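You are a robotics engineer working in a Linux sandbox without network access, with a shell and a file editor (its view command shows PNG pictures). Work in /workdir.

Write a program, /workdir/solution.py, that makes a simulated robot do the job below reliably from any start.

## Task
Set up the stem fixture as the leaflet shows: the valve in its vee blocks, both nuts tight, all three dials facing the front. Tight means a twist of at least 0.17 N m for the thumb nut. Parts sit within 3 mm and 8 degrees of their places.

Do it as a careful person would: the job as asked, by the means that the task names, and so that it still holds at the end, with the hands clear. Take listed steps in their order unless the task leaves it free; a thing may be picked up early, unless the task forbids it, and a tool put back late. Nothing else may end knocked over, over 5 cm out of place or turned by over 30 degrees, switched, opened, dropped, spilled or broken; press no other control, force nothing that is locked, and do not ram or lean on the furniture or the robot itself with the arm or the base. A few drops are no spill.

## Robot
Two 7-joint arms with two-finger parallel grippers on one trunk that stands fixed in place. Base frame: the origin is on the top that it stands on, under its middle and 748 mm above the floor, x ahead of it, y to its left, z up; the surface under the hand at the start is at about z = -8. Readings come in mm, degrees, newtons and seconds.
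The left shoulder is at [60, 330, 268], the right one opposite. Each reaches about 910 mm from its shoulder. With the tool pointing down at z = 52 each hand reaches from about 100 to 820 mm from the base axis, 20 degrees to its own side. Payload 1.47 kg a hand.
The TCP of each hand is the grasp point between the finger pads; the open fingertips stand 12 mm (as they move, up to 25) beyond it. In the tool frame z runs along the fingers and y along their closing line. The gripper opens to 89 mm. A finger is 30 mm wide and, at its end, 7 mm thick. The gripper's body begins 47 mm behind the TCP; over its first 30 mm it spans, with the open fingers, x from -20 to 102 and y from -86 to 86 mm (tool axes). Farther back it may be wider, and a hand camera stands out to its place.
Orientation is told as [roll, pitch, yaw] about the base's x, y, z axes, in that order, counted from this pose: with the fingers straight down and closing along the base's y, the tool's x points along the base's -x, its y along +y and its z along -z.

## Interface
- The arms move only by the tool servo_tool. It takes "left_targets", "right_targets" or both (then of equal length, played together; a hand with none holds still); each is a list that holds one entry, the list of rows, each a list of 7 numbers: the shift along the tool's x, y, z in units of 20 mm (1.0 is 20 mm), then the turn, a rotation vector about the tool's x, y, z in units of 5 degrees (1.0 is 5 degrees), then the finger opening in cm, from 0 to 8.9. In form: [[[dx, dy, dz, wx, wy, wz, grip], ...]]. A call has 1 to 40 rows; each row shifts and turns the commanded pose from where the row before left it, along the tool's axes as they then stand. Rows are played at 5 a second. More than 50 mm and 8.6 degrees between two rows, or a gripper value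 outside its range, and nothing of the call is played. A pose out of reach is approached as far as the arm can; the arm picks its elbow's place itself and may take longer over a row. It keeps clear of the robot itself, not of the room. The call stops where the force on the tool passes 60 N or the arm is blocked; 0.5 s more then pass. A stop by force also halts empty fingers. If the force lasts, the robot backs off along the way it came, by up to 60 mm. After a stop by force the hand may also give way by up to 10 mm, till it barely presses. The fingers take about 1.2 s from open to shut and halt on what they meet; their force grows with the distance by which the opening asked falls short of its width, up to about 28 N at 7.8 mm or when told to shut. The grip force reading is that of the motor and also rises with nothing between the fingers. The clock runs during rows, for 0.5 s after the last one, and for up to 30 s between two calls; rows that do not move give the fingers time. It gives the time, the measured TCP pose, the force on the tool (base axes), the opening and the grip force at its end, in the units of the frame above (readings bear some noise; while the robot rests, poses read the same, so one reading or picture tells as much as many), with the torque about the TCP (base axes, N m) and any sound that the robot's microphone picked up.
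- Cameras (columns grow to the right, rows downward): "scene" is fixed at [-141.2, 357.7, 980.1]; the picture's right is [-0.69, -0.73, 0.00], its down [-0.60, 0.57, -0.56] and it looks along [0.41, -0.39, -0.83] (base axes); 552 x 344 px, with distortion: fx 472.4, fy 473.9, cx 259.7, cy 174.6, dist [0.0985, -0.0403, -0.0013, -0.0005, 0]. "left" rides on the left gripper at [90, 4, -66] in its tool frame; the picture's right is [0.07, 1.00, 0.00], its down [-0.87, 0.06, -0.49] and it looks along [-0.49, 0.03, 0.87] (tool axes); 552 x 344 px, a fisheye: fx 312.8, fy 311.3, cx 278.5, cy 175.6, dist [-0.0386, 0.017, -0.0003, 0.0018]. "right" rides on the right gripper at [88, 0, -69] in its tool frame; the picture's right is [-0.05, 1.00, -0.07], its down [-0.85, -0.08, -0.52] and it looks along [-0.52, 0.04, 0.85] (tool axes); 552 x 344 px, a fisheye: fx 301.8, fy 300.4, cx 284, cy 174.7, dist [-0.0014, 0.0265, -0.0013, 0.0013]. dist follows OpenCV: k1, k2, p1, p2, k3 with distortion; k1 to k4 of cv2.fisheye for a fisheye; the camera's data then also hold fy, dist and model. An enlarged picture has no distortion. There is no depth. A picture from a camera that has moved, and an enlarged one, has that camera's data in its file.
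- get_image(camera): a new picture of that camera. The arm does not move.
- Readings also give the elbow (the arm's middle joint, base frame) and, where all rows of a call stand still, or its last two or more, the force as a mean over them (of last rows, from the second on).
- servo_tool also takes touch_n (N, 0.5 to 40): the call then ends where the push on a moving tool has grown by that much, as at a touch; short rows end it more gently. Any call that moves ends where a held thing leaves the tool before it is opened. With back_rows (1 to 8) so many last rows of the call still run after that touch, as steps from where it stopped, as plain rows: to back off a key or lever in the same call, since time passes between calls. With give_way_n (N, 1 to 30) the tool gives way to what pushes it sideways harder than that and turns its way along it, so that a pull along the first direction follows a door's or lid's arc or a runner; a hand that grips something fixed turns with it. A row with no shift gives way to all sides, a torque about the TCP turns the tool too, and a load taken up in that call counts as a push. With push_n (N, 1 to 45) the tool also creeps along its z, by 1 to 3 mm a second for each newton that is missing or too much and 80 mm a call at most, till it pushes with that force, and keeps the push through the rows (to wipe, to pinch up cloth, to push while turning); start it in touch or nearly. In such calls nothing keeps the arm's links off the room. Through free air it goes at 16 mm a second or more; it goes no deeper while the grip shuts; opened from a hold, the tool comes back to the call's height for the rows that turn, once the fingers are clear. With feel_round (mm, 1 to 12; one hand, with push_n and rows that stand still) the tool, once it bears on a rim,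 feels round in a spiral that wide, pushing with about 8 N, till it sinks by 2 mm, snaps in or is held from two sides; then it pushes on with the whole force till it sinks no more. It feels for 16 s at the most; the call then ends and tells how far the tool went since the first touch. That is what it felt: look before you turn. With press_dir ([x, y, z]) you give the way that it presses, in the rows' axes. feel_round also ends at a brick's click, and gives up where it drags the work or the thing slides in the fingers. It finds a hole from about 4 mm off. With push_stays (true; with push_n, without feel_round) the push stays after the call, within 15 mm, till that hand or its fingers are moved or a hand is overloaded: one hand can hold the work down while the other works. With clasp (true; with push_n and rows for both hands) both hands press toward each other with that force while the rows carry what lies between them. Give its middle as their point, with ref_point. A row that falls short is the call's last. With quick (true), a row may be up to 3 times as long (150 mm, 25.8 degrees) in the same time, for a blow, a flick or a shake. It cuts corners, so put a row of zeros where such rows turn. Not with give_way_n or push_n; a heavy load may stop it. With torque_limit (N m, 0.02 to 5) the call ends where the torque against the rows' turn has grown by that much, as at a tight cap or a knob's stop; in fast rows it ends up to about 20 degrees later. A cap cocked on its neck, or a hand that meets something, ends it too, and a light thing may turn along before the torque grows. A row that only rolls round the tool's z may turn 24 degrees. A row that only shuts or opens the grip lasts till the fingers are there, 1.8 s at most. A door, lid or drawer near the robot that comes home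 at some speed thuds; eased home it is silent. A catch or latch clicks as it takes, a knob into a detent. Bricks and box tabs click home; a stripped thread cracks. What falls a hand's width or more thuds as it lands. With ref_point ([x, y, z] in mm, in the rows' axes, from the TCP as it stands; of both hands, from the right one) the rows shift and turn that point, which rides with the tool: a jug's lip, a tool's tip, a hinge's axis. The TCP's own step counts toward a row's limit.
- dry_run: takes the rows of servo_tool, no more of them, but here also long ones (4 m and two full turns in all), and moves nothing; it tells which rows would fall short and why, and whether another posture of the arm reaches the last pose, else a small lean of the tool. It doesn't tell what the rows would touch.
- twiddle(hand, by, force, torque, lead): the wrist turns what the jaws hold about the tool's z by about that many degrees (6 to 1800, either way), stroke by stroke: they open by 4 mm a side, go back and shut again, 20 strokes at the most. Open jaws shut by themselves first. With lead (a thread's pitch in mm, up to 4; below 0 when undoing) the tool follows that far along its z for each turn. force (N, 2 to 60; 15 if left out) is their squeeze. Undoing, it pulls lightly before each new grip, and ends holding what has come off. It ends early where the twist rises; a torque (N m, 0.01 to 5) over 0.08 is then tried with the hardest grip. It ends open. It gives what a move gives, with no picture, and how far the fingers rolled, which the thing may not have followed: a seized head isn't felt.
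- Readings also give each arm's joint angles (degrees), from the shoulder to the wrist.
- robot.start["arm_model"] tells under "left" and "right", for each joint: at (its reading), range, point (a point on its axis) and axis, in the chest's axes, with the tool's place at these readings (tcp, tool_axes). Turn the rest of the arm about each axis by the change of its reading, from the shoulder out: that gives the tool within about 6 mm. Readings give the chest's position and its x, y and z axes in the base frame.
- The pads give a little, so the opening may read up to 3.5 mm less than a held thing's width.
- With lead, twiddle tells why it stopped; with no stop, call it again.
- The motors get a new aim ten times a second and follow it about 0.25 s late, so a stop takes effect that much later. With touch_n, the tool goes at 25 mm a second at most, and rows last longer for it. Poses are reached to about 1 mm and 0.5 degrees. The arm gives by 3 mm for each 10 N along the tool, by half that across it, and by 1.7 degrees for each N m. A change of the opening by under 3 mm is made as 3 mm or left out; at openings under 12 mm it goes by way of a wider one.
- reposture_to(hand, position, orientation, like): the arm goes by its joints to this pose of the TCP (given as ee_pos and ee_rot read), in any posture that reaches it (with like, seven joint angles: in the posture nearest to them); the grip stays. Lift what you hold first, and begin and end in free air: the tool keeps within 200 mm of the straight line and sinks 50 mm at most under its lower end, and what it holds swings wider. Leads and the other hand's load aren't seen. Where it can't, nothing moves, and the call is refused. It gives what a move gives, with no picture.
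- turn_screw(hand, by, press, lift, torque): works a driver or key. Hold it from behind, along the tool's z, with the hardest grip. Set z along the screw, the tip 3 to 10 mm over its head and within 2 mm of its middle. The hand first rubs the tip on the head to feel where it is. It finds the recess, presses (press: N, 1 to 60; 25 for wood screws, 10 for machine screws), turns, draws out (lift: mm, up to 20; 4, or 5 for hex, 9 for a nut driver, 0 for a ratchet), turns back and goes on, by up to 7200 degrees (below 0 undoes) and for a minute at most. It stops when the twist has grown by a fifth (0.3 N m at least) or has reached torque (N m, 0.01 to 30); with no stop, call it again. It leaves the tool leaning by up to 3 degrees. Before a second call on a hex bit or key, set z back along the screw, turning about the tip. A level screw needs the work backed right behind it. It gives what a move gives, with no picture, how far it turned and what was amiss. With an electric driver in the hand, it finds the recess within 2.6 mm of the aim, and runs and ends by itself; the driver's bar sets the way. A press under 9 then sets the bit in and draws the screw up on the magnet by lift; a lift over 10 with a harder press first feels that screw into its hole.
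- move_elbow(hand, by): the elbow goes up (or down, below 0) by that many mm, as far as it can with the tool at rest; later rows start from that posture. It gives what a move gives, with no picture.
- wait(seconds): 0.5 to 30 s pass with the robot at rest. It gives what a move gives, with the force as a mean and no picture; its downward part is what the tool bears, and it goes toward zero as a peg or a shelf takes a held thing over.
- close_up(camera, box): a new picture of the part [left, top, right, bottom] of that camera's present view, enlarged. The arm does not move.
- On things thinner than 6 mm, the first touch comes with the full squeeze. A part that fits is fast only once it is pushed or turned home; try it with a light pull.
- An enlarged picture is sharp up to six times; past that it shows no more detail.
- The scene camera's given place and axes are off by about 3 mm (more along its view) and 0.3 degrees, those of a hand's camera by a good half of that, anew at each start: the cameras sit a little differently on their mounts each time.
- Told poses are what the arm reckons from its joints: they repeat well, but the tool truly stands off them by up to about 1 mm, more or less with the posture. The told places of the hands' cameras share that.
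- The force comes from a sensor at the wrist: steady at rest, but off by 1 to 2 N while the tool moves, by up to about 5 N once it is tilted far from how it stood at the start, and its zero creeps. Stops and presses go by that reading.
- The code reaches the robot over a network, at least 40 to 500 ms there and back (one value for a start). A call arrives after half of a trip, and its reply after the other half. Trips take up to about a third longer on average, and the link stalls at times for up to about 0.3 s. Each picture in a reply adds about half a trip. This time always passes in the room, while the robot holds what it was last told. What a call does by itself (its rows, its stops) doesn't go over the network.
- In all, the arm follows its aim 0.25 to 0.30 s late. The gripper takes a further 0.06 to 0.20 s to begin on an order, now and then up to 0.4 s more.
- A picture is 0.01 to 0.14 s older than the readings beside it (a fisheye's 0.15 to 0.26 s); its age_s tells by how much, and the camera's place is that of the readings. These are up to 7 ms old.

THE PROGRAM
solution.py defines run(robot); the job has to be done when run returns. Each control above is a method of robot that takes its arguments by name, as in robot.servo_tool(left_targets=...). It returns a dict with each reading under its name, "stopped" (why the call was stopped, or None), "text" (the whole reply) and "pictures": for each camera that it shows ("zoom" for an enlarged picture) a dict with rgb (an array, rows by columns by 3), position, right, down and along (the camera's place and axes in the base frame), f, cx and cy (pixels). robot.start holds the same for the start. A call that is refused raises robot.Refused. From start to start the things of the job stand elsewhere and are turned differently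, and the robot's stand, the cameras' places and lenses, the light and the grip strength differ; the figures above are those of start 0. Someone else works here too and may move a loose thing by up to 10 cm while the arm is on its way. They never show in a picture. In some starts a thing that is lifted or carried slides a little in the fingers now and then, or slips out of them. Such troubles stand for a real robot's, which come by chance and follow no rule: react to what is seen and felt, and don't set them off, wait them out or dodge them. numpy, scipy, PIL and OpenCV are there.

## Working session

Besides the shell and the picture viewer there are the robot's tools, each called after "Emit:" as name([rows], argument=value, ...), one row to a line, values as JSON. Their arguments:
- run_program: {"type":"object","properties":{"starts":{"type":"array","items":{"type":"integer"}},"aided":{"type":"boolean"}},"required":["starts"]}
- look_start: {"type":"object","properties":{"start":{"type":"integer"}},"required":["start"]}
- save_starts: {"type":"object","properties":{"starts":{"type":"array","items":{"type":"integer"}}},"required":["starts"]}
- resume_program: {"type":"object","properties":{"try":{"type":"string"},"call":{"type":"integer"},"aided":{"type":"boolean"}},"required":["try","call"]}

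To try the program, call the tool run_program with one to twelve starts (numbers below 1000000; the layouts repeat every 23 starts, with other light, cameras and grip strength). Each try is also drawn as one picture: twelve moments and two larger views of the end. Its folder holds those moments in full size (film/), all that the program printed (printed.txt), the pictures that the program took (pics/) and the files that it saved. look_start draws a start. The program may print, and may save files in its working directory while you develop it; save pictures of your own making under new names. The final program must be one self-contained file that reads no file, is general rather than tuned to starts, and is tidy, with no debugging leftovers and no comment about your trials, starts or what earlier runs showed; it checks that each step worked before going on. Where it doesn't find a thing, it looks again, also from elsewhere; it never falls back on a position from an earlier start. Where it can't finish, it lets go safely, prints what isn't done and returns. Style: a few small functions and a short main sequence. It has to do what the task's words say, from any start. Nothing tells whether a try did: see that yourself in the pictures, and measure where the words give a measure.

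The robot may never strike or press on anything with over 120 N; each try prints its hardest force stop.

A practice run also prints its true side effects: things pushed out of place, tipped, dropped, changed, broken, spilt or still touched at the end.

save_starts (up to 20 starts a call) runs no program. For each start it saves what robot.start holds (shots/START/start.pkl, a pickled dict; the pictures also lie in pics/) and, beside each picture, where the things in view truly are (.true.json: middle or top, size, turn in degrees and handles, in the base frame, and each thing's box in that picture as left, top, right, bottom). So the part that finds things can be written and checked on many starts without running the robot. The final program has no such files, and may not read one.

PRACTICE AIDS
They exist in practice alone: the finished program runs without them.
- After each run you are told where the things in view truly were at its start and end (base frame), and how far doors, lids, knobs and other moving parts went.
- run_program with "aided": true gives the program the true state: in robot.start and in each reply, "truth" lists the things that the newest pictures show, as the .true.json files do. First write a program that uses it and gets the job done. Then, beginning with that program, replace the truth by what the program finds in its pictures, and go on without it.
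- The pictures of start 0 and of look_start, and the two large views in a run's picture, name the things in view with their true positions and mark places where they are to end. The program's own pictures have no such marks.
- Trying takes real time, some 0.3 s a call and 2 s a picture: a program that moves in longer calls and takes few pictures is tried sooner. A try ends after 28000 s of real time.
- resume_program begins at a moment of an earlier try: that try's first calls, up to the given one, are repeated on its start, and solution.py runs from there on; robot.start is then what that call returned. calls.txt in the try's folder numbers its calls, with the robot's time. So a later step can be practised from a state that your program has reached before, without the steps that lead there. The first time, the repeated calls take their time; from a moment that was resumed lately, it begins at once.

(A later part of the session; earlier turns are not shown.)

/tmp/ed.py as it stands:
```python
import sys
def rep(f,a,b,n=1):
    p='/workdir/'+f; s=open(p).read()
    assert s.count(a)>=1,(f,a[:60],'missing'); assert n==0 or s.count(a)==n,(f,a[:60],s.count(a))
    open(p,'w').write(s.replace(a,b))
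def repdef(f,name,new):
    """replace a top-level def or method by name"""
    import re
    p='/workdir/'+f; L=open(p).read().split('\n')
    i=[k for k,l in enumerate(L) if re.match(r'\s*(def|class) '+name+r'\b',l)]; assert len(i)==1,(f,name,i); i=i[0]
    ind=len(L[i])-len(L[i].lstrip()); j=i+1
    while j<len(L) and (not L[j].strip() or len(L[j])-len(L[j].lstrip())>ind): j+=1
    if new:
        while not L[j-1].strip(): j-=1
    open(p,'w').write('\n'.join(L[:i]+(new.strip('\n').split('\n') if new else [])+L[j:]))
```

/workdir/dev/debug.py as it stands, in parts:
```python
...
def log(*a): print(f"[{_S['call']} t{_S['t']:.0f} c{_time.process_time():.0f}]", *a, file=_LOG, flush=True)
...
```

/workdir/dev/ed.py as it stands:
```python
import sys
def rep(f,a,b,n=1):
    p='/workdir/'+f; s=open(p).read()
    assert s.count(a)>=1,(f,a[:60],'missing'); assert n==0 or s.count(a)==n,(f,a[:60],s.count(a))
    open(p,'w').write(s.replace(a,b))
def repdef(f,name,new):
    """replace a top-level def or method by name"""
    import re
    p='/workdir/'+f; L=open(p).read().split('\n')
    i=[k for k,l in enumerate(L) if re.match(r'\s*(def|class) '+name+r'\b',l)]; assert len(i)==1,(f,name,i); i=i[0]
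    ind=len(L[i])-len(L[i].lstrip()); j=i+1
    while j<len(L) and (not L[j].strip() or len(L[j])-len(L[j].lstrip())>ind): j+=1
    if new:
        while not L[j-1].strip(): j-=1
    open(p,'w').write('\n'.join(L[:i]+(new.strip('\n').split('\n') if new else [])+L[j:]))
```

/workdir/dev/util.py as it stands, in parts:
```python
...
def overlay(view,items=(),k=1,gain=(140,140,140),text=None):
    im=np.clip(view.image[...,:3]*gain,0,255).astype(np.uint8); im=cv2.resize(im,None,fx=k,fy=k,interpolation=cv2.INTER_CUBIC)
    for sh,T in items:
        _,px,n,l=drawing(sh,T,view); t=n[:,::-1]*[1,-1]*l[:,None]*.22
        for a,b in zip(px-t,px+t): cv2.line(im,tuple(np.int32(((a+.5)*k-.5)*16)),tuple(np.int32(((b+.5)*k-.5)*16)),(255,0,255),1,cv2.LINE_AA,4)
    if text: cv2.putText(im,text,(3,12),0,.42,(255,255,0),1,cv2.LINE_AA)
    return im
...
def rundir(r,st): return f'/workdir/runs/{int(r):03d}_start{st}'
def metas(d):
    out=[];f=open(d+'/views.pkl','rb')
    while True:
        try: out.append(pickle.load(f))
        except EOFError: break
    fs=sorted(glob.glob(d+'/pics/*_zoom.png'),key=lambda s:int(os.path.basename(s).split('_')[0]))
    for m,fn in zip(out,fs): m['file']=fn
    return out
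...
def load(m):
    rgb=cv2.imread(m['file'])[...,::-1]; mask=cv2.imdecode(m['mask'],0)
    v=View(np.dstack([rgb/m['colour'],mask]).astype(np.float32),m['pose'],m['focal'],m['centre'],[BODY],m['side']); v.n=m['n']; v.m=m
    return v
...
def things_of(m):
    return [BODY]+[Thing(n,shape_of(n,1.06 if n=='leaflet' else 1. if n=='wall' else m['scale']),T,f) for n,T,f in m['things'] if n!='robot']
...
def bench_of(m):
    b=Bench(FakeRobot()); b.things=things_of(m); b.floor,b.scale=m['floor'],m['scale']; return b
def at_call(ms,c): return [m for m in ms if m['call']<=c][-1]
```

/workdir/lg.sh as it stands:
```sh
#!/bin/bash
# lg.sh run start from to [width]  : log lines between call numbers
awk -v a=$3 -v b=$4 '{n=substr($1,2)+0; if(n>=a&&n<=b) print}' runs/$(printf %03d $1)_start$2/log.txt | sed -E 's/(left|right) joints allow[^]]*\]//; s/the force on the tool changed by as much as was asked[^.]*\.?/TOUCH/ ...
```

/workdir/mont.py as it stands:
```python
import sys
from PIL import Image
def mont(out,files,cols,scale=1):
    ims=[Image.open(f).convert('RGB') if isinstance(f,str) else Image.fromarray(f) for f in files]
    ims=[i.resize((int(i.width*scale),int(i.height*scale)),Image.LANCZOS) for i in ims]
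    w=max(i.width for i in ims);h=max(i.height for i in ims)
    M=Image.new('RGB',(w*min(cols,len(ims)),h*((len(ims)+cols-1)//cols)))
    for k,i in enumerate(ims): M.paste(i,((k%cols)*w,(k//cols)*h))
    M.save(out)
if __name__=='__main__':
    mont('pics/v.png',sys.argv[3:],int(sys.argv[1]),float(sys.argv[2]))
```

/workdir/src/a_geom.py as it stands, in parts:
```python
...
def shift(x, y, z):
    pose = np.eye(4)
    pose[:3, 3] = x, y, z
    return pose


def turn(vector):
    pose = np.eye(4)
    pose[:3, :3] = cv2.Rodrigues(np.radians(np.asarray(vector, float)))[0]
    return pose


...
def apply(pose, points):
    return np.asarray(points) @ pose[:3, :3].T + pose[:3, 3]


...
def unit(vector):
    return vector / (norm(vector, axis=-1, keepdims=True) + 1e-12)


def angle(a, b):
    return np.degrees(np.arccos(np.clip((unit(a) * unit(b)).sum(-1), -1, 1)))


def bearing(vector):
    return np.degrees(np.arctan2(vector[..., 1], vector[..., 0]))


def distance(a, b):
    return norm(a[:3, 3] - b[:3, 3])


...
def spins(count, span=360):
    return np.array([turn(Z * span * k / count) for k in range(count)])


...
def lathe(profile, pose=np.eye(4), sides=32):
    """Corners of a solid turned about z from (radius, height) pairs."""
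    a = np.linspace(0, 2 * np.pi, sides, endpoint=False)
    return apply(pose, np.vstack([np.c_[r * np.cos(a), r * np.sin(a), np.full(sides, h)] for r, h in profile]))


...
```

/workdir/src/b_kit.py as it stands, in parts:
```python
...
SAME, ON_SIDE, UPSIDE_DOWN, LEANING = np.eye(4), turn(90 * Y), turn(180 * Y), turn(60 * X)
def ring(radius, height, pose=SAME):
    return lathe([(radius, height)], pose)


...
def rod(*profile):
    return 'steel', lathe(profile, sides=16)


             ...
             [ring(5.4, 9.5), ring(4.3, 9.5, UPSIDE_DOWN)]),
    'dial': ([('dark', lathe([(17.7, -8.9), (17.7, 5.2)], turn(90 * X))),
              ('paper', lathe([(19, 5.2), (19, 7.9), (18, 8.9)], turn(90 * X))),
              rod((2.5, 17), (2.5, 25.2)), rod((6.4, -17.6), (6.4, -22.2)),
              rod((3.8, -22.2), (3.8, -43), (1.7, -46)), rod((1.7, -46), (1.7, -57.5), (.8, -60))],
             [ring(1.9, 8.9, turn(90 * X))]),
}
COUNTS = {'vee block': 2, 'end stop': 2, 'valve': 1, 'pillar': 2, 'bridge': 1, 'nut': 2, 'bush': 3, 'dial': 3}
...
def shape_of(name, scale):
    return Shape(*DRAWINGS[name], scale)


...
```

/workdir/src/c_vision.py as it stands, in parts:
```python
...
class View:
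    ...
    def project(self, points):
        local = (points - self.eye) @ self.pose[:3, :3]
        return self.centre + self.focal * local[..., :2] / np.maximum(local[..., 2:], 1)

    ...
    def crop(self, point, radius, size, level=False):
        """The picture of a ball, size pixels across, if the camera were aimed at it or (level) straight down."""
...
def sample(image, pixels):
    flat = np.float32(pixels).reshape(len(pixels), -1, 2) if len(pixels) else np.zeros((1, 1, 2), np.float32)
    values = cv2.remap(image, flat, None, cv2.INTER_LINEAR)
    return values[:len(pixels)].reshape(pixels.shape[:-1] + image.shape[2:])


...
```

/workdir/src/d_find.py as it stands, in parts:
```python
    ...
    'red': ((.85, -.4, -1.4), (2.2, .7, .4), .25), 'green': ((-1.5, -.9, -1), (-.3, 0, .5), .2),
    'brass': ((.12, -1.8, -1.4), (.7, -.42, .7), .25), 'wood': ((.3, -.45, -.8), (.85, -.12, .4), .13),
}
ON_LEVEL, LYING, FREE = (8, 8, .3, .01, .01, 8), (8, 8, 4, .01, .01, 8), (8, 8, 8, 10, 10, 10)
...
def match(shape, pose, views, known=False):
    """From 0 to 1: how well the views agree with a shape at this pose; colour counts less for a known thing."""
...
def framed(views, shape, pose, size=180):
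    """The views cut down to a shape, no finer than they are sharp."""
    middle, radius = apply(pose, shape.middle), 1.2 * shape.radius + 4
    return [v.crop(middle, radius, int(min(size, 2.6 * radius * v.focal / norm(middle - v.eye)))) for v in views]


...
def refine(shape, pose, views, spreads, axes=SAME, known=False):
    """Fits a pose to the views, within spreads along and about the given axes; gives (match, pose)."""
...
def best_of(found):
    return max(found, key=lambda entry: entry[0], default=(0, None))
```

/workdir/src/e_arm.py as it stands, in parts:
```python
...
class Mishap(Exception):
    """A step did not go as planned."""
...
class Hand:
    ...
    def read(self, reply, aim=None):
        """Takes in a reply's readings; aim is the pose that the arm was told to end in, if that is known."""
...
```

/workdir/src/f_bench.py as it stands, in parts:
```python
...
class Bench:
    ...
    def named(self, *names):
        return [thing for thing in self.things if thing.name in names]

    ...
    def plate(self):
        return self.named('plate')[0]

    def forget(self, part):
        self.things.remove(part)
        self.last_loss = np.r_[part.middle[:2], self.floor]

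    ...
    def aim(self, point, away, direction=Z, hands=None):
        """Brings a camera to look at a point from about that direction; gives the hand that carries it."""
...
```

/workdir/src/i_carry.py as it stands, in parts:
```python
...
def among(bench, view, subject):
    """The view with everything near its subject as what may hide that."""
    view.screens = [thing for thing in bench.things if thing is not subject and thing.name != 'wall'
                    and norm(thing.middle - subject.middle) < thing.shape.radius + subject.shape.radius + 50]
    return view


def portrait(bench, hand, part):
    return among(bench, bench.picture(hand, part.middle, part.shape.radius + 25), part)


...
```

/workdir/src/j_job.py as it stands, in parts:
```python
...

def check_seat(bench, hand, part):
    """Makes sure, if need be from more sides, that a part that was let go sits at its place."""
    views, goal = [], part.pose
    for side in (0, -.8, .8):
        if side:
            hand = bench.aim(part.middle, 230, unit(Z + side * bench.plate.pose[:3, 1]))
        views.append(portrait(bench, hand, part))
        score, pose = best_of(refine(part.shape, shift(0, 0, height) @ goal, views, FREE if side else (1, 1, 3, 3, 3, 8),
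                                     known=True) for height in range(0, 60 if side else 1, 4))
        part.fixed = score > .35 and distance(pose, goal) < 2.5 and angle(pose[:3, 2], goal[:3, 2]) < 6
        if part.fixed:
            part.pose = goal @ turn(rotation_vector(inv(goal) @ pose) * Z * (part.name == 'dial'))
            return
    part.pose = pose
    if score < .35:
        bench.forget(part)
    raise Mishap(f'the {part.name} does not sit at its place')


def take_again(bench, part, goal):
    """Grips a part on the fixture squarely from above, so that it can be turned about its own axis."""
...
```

```bash
cd /workdir && ./lg.sh 15 0 100 149 230 | grep -v " err \|refine in_hand" | grep -v "\. [lr] [0-9]* \[.*w 8[78]" | head -60; cat > dv.py <<'EOF'
# dv.py run start size radius n,n,cCALL... : views with the believed pose (taken from the next view's state) of the thing nearest the aim
exec(open('/workdir/dev/util.py').read())
ms=metas(rundir(sys.argv[1],sys.argv[2])); ims=[]; size=int(sys.argv[3])
for n in sys.argv[5].split(','):
    m=ms[int(n)] if n[0]!='c' else at_call(ms,int(n[1:])); v=load(m); nx=ms[min(m['n']+1,len(ms)-1)]
    th=min([t for t in things_of(nx)+things_of(m) if t.name in COUNTS],key=lambda t:round(norm(t.middle-m['point'])/15))
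    ims.append(overlay(v.crop(m['point'],float(sys.argv[4]),size),[(th.shape,th.pose)] if norm(th.middle-m['point'])<25 and not os.environ.get('NO') else [],gain=(110,143,115),text=str(m['n'])))
    print(m['n'],[(t['name'][-5:],t['centre'],t['tilt'],t['yaw']) for t in sorted(m['truth'] or [],key=lambda t:norm(t['centre']-m['point']))[:1]])
mont('pics/v.png',ims,min(len(ims),1400//size),1)
EOF
python3 dv.py 15 0 280 60 14,15,16,17,18,19,20,21,22,23
```

```text
[100] pic 13 right [317.4 -13. 85.3] 68 f 718
[100] refine seat 0.65 shift [-0. 0.6 -0.2] turn [-1. 0.6 0.2]
[100] check_seat [right dial(317.4 -13.0 102.6|x-88 z0/88)] -> None
[100] STEP 14 dial 43.0
[100] plan_move [dial(198.0 -94.5 1.4|x147 z91/-123) <(24, 4, 4)> <(24,)>] -> [inf None None 0.00 None None]
[100] plan_move [dial(380.8 -478.2 10.5|x-177 z84/94) <(24, 4, 4)> <(24,)>] -> [4.90 dial(380.8 -478.2 10.5|x-177 z84/94) right 37.39 (379.9 -472.3 33.6|x92 z141/-85) (326.6 -120.2 110.8|x107 z135/107)]
[100] plan_move [dial(380.8 -478.2 10.5|x-177 z84/94) <(24, 4, 4)> <(24,)>] -> [4.90 dial(380.8 -478.2 10.5|x-177 z84/94) right 37.39 (379.9 -472.3 33.6|x92 z141/-85) (326.6 -120.2 110.8|x107 z135/107)]
[104] pic 14 right [381.8 -495.4 8.7] 68 f 820
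[108] pic 15 right [381.8 -495.4 8.7] 68 f 820
[108] track [(380.8 -478.2 10.5|x-177 z84/94) [v14 v15] [8 8 8 10 10 10] 10] -> [0.32 (381.3 -478.5 9.5|x-178 z90/92)]
[108] small dial True [0.46 (382.0 -478.8 -3.6|x2 z92/92)]
[108] small dial False [0.45 (381.9 -479.4 -2.7|x1 z97/91)]
[108] small dial True [0.43 (377.4 -478.9 -0.7|x6 z92/96)]
[108] small dial False [0.46 (377.4 -479.2 -0.4|x5 z96/94)]
[108] confirm [dial(380.4 -478.4 6.1|x3 z89/93) [v14 v15]] -> None cpu 2.3
[108] plan_move [dial(380.4 -478.4 6.1|x3 z89/93) <(24, 4, 4)> <(24,)>] -> [7.36 dial(380.4 -478.4 6.1|x3 z89/93) right 37.39 (384.6 -477.5 34.7|x-83 z157/-107) (328.5 -126.4 103.8|x-73 z113/107)]
[114] pic 16 right [381.4 -495.7 5.8] 68 f 683
[114] track [(380.4 -478.4 6.1|x3 z89/93) [v14 v15 v16] [8 8 8 10 10 10] 10] -> [0.39 (380.5 -478.2 6.5|x3 z91/93)]
[114] small dial True [0.43 (377.4 -478.9 -0.6|x6 z92/95)]
[114] small dial False [0.45 (377.3 -479.2 -0.6|x5 z96/94)]
[114] small dial True [0.33 (380.8 -476.6 4.9|x2 z85/92)]
[114] small dial False [0.34 (381.8 -478.2 9.7|x-2 z71/90)]
[114] confirm [dial(380.5 -478.2 6.5|x3 z91/93) [v14 v15 v16]] -> None cpu 2.6
[115] . r 1 [384.2 -477.3 84.9] [9 21 97] F [0.9 0.6 0.3] w 46.4 
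[116] . r 1 [391.3 -476.3 79.2] [9 23 96] F [0.6 0.6 0.2] w 46.4 
[117] . r 12 {'touch_n': 4} [384.8 -475.7 35.4] [9 23 96] F [0.8 0.5 -0.1] w 46.4 
[118] . r 1 [384.6 -475.7 35.5] [9 23 96] F [0.6 0.5 0.6] w 36.4 
[119] . r 3 [384.8 -475.6 55.8] [9 23 96] F [0.5 0.7 -1.2] w 36.4 
[121] . r 21 [328.3 -126.3 157.2] [1 -67 107] F [0.3 0.6 -0.6] w 36.4 
[123] pic 17 right [319.9 -98.4 126.1] 70 f 454
[123] in_hand [[7.36 dial(320.2 -98.2 155.6|x16 z5/103) right 37.39 (384.6 -476.4 35.1|x-84 z155/-106) (328.5 -126.4 103.8|x-73 z113/107)] v17 (-9.5 -0.2 27.8|x-90 z112/180)] -> (-10.0 -0.5 27.8|x-90 z108/-180)
[123] drift [-0.1 0. 0. ] 0.10
[124] . r 1 [329.3 -127.3 157.1] [-1 -72 108] F [0.3 0.6 -1.1] w 36.4 
[125] . r 24 {'touch_n': 3.5} [328.3 -127.2 114. ] [-1 -72 108] F [0. 0.7 -0.9] w 36.4 @19 TOUCH
[126] . r 24 {'push_n': 8, 'press_dir': [0.95, 0.01, 0.32]} [328.4 -127. 102.6] [-1 -73 108] F [-2.5 0.1 8.1] w 36.4 
[126] work_home [right dial (-10.0 -0.5 27.8|x-90 z108/-180) (328.5 -127.0 101.8|x-72 z108/107)] -> True
[127] . r 1 [328.4 -127. 102.6] [-1 -73 108] F [0.2 0.9 -0.1] w 46.4 
[128] . r 5 [327.8 -126.6 155.9] [-1 -72 109] F [0.1 0.4 -0.2] w 46.4 
[131] pic 18 right [320.1 -98.7 85.3] 68 f 436
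[131] refine seat 0.35 shift [-0.8 1.9 -0.4] turn [-3.6 -2. -3.7]
[135] pic 19 right [320.1 -98.7 85.3] 68 f 854
[135] refine seat 0.35 shift [-0.5 1.1 0.8] turn [5.6 -1. -5.3]
[135] refine seat 0.38 shift [0.1 0. -3.5] turn [2. -1.8 -7.8]
[135] refine seat 0.23 shift [-1.6 -0.8 -5.5] turn [4.5 0.9 -2. ]
[135] refine seat 0.11 shift [-0.7 1. -1.4] turn [1.2 -0.8 0.3]
[135] refine seat 0.11 shift [-0.4 3. 0.2] turn [-2. -0.2 3.8]
[135] refine seat 0.09 shift [0.2 1. -0.9] turn [-4.3 3.7 -1.8]
[135] refine seat 0.09 shift [0.8 -0.2 1.8] turn [-2.5 1.5 -4.4]
[135] refine seat 0.10 shift [-0.9 1.1 -1.2] turn [-1.4 1.3 -1.7]
[135] refine seat 0.08 shift [1.3 0.2 2.3] turn [-2.1 -1.8 0.1]
[135] refine seat 0.09 shift [-0. 1.2 -1.1] turn [-1.7 0.5 2.7]
[135] refine seat 0.08 shift [-2. -3.1 -0.5] turn [-0.2 0.2 1.1]
[135] refine seat 0.08 shift [-0.1 -2.1 -2.3] turn [2.5 -1. -2.6]
[135] refine seat 0.11 shift [3.6 0.3 -1.9] turn [-2.6 3.6 -1. ]
[135] refine seat 0.11 shift [-3.5 -0.5 2.9] turn [0.8 -4. -3. ]
[135] refine seat 0.13 shift [-3.2 -2.1 -0. ] turn [1.7 -5. -8.3]
[135] check_seat [right dial(320.1 -98.7 102.6|x9 z0/88)] -> None cpu 1.7
[135] plan_move [dial(320.1 -98.7 102.6|x9 z0/88) <(1, 4, 4)> 0 True] -> [1.38 dial(320.1 -98.7 102.6|x9 z0/88) right 17.75 (320.1 -98.7 119.6|x-171 z180/-92) (320.1 -98.7 119.6|x92 z180/-92)]
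[140] . r 1 [320.3 -98.4 168.9] [0 0 9] F [0.4 0.7 0. ] w 26.4 
[141] . r 1 [319.7 -99.1 163.7] [0 0 9] F [0.5 0.6 0.2] w 26.4 
14 [('gauge', [382.0, -496.0, 8.0], 90, -177.0)]
15 [('gauge', [382.0, -496.0, 8.0], 90, -177.0)]
16 [('gauge', [382.0, -496.0, 8.0], 90, -177.0)]
17 [('gauge', [321.0, -100.0, 138.0], 1, -172.0)]
18 [('gauge', [320.0, -99.0, 86.0], 2, -171.0)]
19 [('gauge', [320.0, -99.0, 86.0], 2, -171.0)]
20 [('gauge', [320.0, -99.0, 86.0], 1, 92.0)]
21 [('gauge', [208.0, -81.0, 1.0], 90, 148.0)]
22 [('gauge', [208.0, -81.0, 1.0], 90, 148.0)]
23 [('gauge', [208.0, -81.0, 1.0], 90, 148.0)]
```

View /workdir/pics/v.png

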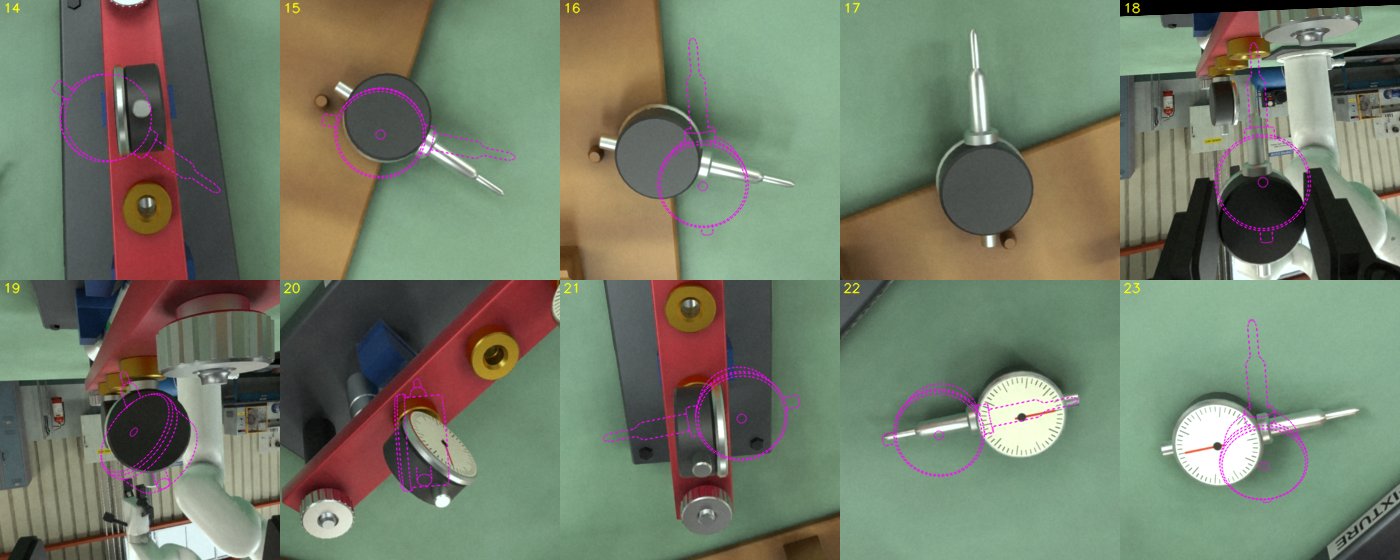

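```bash
cd /workdir && python3 - <<'EOF'
exec(open('/workdir/dev/ed.py').read())
rep('dev/util.py',"    for m,fn in zip(out,fs): m['file']=fn","    if len(fs)==len(out)+1: fs=fs[1:]\n    for m,fn in zip(out,fs): m['file']=fn")
EOF
cat > /tmp/v.py <<'EOF'
exec(open('/workdir/dev/util.py').read())
ms=metas(rundir(15,0)); ims=[]; sh=shape_of('dial',ms[0]['scale']); print(ms[0]['scale'])
for n,R in ((13,SAME),(20,SAME),(19,SAME),(14,turn(90*X)),(15,turn(90*X)),(16,turn(90*X))):
    m=ms[n]; v=load(m); t=min([t for t in m['truth'] if 'dial' in t['name']],key=lambda t:norm(t['centre']-m['point']))
    T=shift(*t['centre'])@turn(t['yaw']*Z)@R@shift(*-sh.middle)
    s,T2=refine(sh,T,[v],(1,1,1,.5,.5,.5),known=True); print(n,s,match(sh,T2,framed([v],sh,T2,330)),(T2-T)[:3,3])
    ims.append(overlay(v.crop(T[:3,3] if R is SAME else apply(T,sh.middle),30 if R is SAME else 48,460),[(sh,T2)],gain=(110,143,115),text=str(m['n'])))
mont('pics/v.png',ims,3,1)
EOF
python3 /tmp/v.py
```

```text
0.997
13 0.6232415947777177 0.6247883016639479 [0.45 0.45 0.09]
20 0.5589308438136465 0.5567433255452272 [ 0.44 -0.53  0.1 ]
19 0.49711232518334864 0.4915990851047502 [0.03 0.31 0.1 ]
14 0.48953574110529263 0.3072659921699738 [ 0.14 -0.26 -0.6 ]
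15 0.43932787216856634 0.201972774108089 [-0.65  0.02 -0.06]
16 0.5301066249191321 0.3052362361731749 [-0.28  0.46  1.12]
```

View /workdir/pics/v.png

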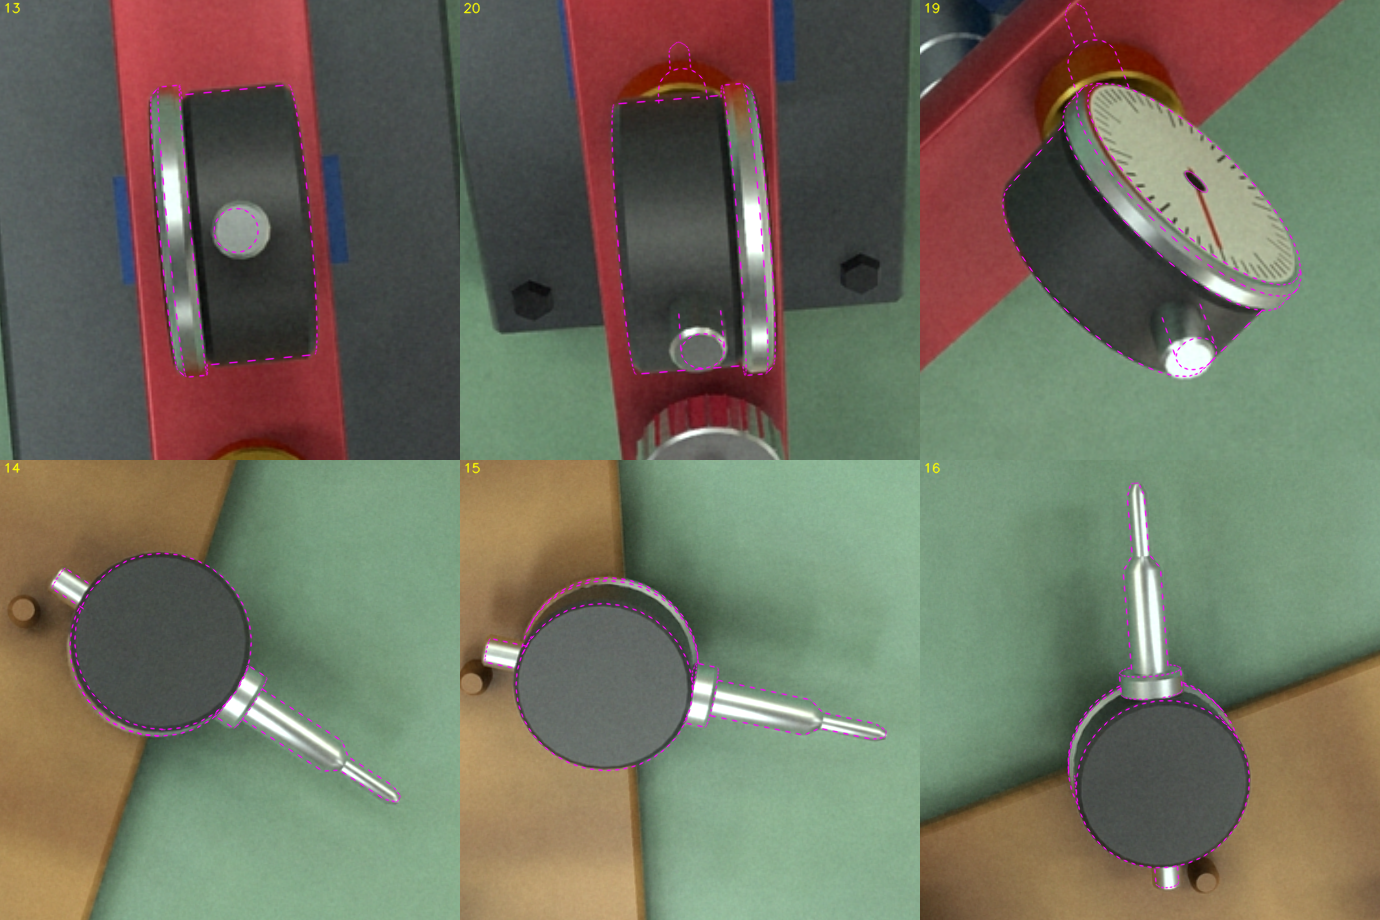

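```bash
cd /workdir && cat > /tmp/v.py <<'EOF'
exec(open('/workdir/dev/util.py').read())
import json
rows=[]
for r,sts in ((9,(12,13)),(10,(0,2)),(11,(0,1,2)),(12,(0,1)),(15,(0,))):
  for st in sts:
    ms=metas(rundir(r,st)); cnt={}
    for m in ms:
        for t in m['truth'] or []:
            if 'dial' not in t['name'] or norm(t['centre']-m['point'])>60 or m['radius']>100 or abs(t['tilt']-90)>3: continue
            key=tuple(t['centre']); cnt[key]=cnt.get(key,0)+1
            if cnt[key]>4: continue
            v=load(m); sh=shape_of('dial',m['scale']); o=[]
            for R in (turn(-90*X),turn(90*X)):
                T=shift(*t['centre'])@turn(t['yaw']*Z)@R@shift(*-sh.middle)
                o.append(refine(sh,T,[v],(1,1,1,.5,.5,.5),known=True))
            k=int(o[1][0]>o[0][0]); T=o[k][1]
            c=sample(v.image,v.project(T[:3,3]+ring(9,8.9))); tr=np.median(np.log(c[:,:3]+.04)@np.float32([[1,0,1/3],[-1,-1,1/3],[0,1,1/3]]),0)
            rows.append((k,r,st,m['n'],o[k][0],*tr))
rows=np.array(rows)
for k in (0,1):
    x=rows[(rows[:,0]==k)&(rows[:,4]>.3)]; print('up' if k==0 else 'down',len(x)); print(np.percentile(x[:,4:],[0,10,50,90,100],axis=0))
EOF
python3 /tmp/v.py
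```

```text
up 60
[[ 0.44  0.15 -0.03  0.27]
 [ 0.46  0.15 -0.03  0.4 ]
 [ 0.51  0.15 -0.    0.53]
 [ 0.58  0.21  0.1   0.7 ]
 [ 0.61  0.26  0.16  0.81]]
down 27
[[ 0.42  0.1   0.08 -0.9 ]
 [ 0.47  0.12  0.09 -0.86]
 [ 0.56  0.18  0.16 -0.55]
 [ 0.59  0.2   0.18 -0.4 ]
 [ 0.61  0.22  0.21 -0.11]]
```

```bash
cd /workdir && cat > /tmp/e.py <<'EOF'
exec(open('/workdir/dev/ed.py').read())
rep('src/b_kit.py',"'dial': ([('dark', lathe","'dial': ([('case', lathe")
rep('src/b_kit.py',"('paper', lathe([(19, 5.2)","('face', lathe([(19, 5.2)")
rep('src/b_kit.py',"rod((2.5, 17), (2.5, 25.2))","rod((2.9, 17), (2.9, 25.2))")
rep('src/b_kit.py',"[ring(1.9, 8.9, turn(90 * X))]),","[ring(1.9, 8.9, turn(90 * X)), np.array([[.6, -8.9, 2], [.5, -8.9, 15], [-.5, -8.9, 15], [-.6, -8.9, 2]])]),")
rep('src/d_find.py',"    'brass': ((.12,","    'face': ((.08, -.06, .2), (.35, .25, 1), .1), 'case': ((.03, 0, -3), (.3, .28, -.25), .2),\n    'brass': ((.12,")
repdef('src/j_job.py','check_seat','''
def check_seat(bench, hand, part):
    """Makes sure, if need be from more sides, that a part sits at its place, and sees which way a dial faces."""
    views, goal, dial = [], part.pose, part.name == 'dial'
    for side in (0, -.8, .8):
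        if side:
            hand = bench.aim(part.middle, 230, unit(Z + side * bench.plate.pose[:3, 1]))
        views.append(portrait(bench, hand, part))
        score, pose = best_of(refine(part.shape, start, views, (1, 1, 3, 3, 3, 8), known=True)
                              for start in goal @ spins(12 if dial else 1))
        part.fixed = score > .35 and distance(pose, goal) < 2.5 and angle(pose[:3, 2], goal[:3, 2]) < 6
        if part.fixed and (side or not dial):
            part.pose = goal @ turn(bearing((inv(goal) @ pose)[:, 0]) * Z * dial)
            return
    score, part.pose = best_of(refine(part.shape, shift(0, 0, height) @ goal, views, FREE, known=True)
                               for height in range(0, 60, 4))
    if score < .35:
        bench.forget(part)
    raise Mishap(f'the {part.name} does not sit at its place')
''')
EOF
python3 /tmp/e.py; cat > /tmp/v.py <<'EOF'
exec(open('/workdir/dev/util.py').read())
ms=metas(rundir(15,0)); ims=[]; sh=shape_of('dial',ms[0]['scale'])
for ns,R in (((13,),SAME),((20,),SAME),((19,),SAME),((18,),SAME),((18,19),SAME),((14,),turn(90*X)),((15,),turn(90*X)),((14,15),turn(90*X)),((21,),turn(-90*X)),((21,22),turn(-90*X))):
    m=ms[ns[0]]; b=bench_of(m); t=min([t for t in m['truth'] if 'dial' in t['name']],key=lambda t:norm(t['centre']-m['point']))
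    part=min(b.named('dial'),key=lambda p:norm(p.middle-t['centre'])); vs=[among(b,load(ms[n]),part) for n in ns]
    T=shift(*t['centre'])@turn(t['yaw']*Z)@R@shift(*-sh.middle)
    print(ns,['%.2f'%refine(sh,T@s,vs,(1,1,3,3,3,8) if R is SAME else FREE,known=R is SAME)[0] for s in spins(2)])
EOF
python3 /tmp/v.py
```

```text
(13,) ['0.68', '0.47']
(20,) ['0.63', '0.49']
(19,) ['0.60', '0.48']
(18,) ['0.68', '0.36']
(18, 19) ['0.61', '0.38']
(14,) ['0.70', '0.26']
(15,) ['0.54', '0.32']
(14, 15) ['0.57', '0.24']
(21,) ['0.54', '0.22']
(21, 22) ['0.55', '0.20']
```

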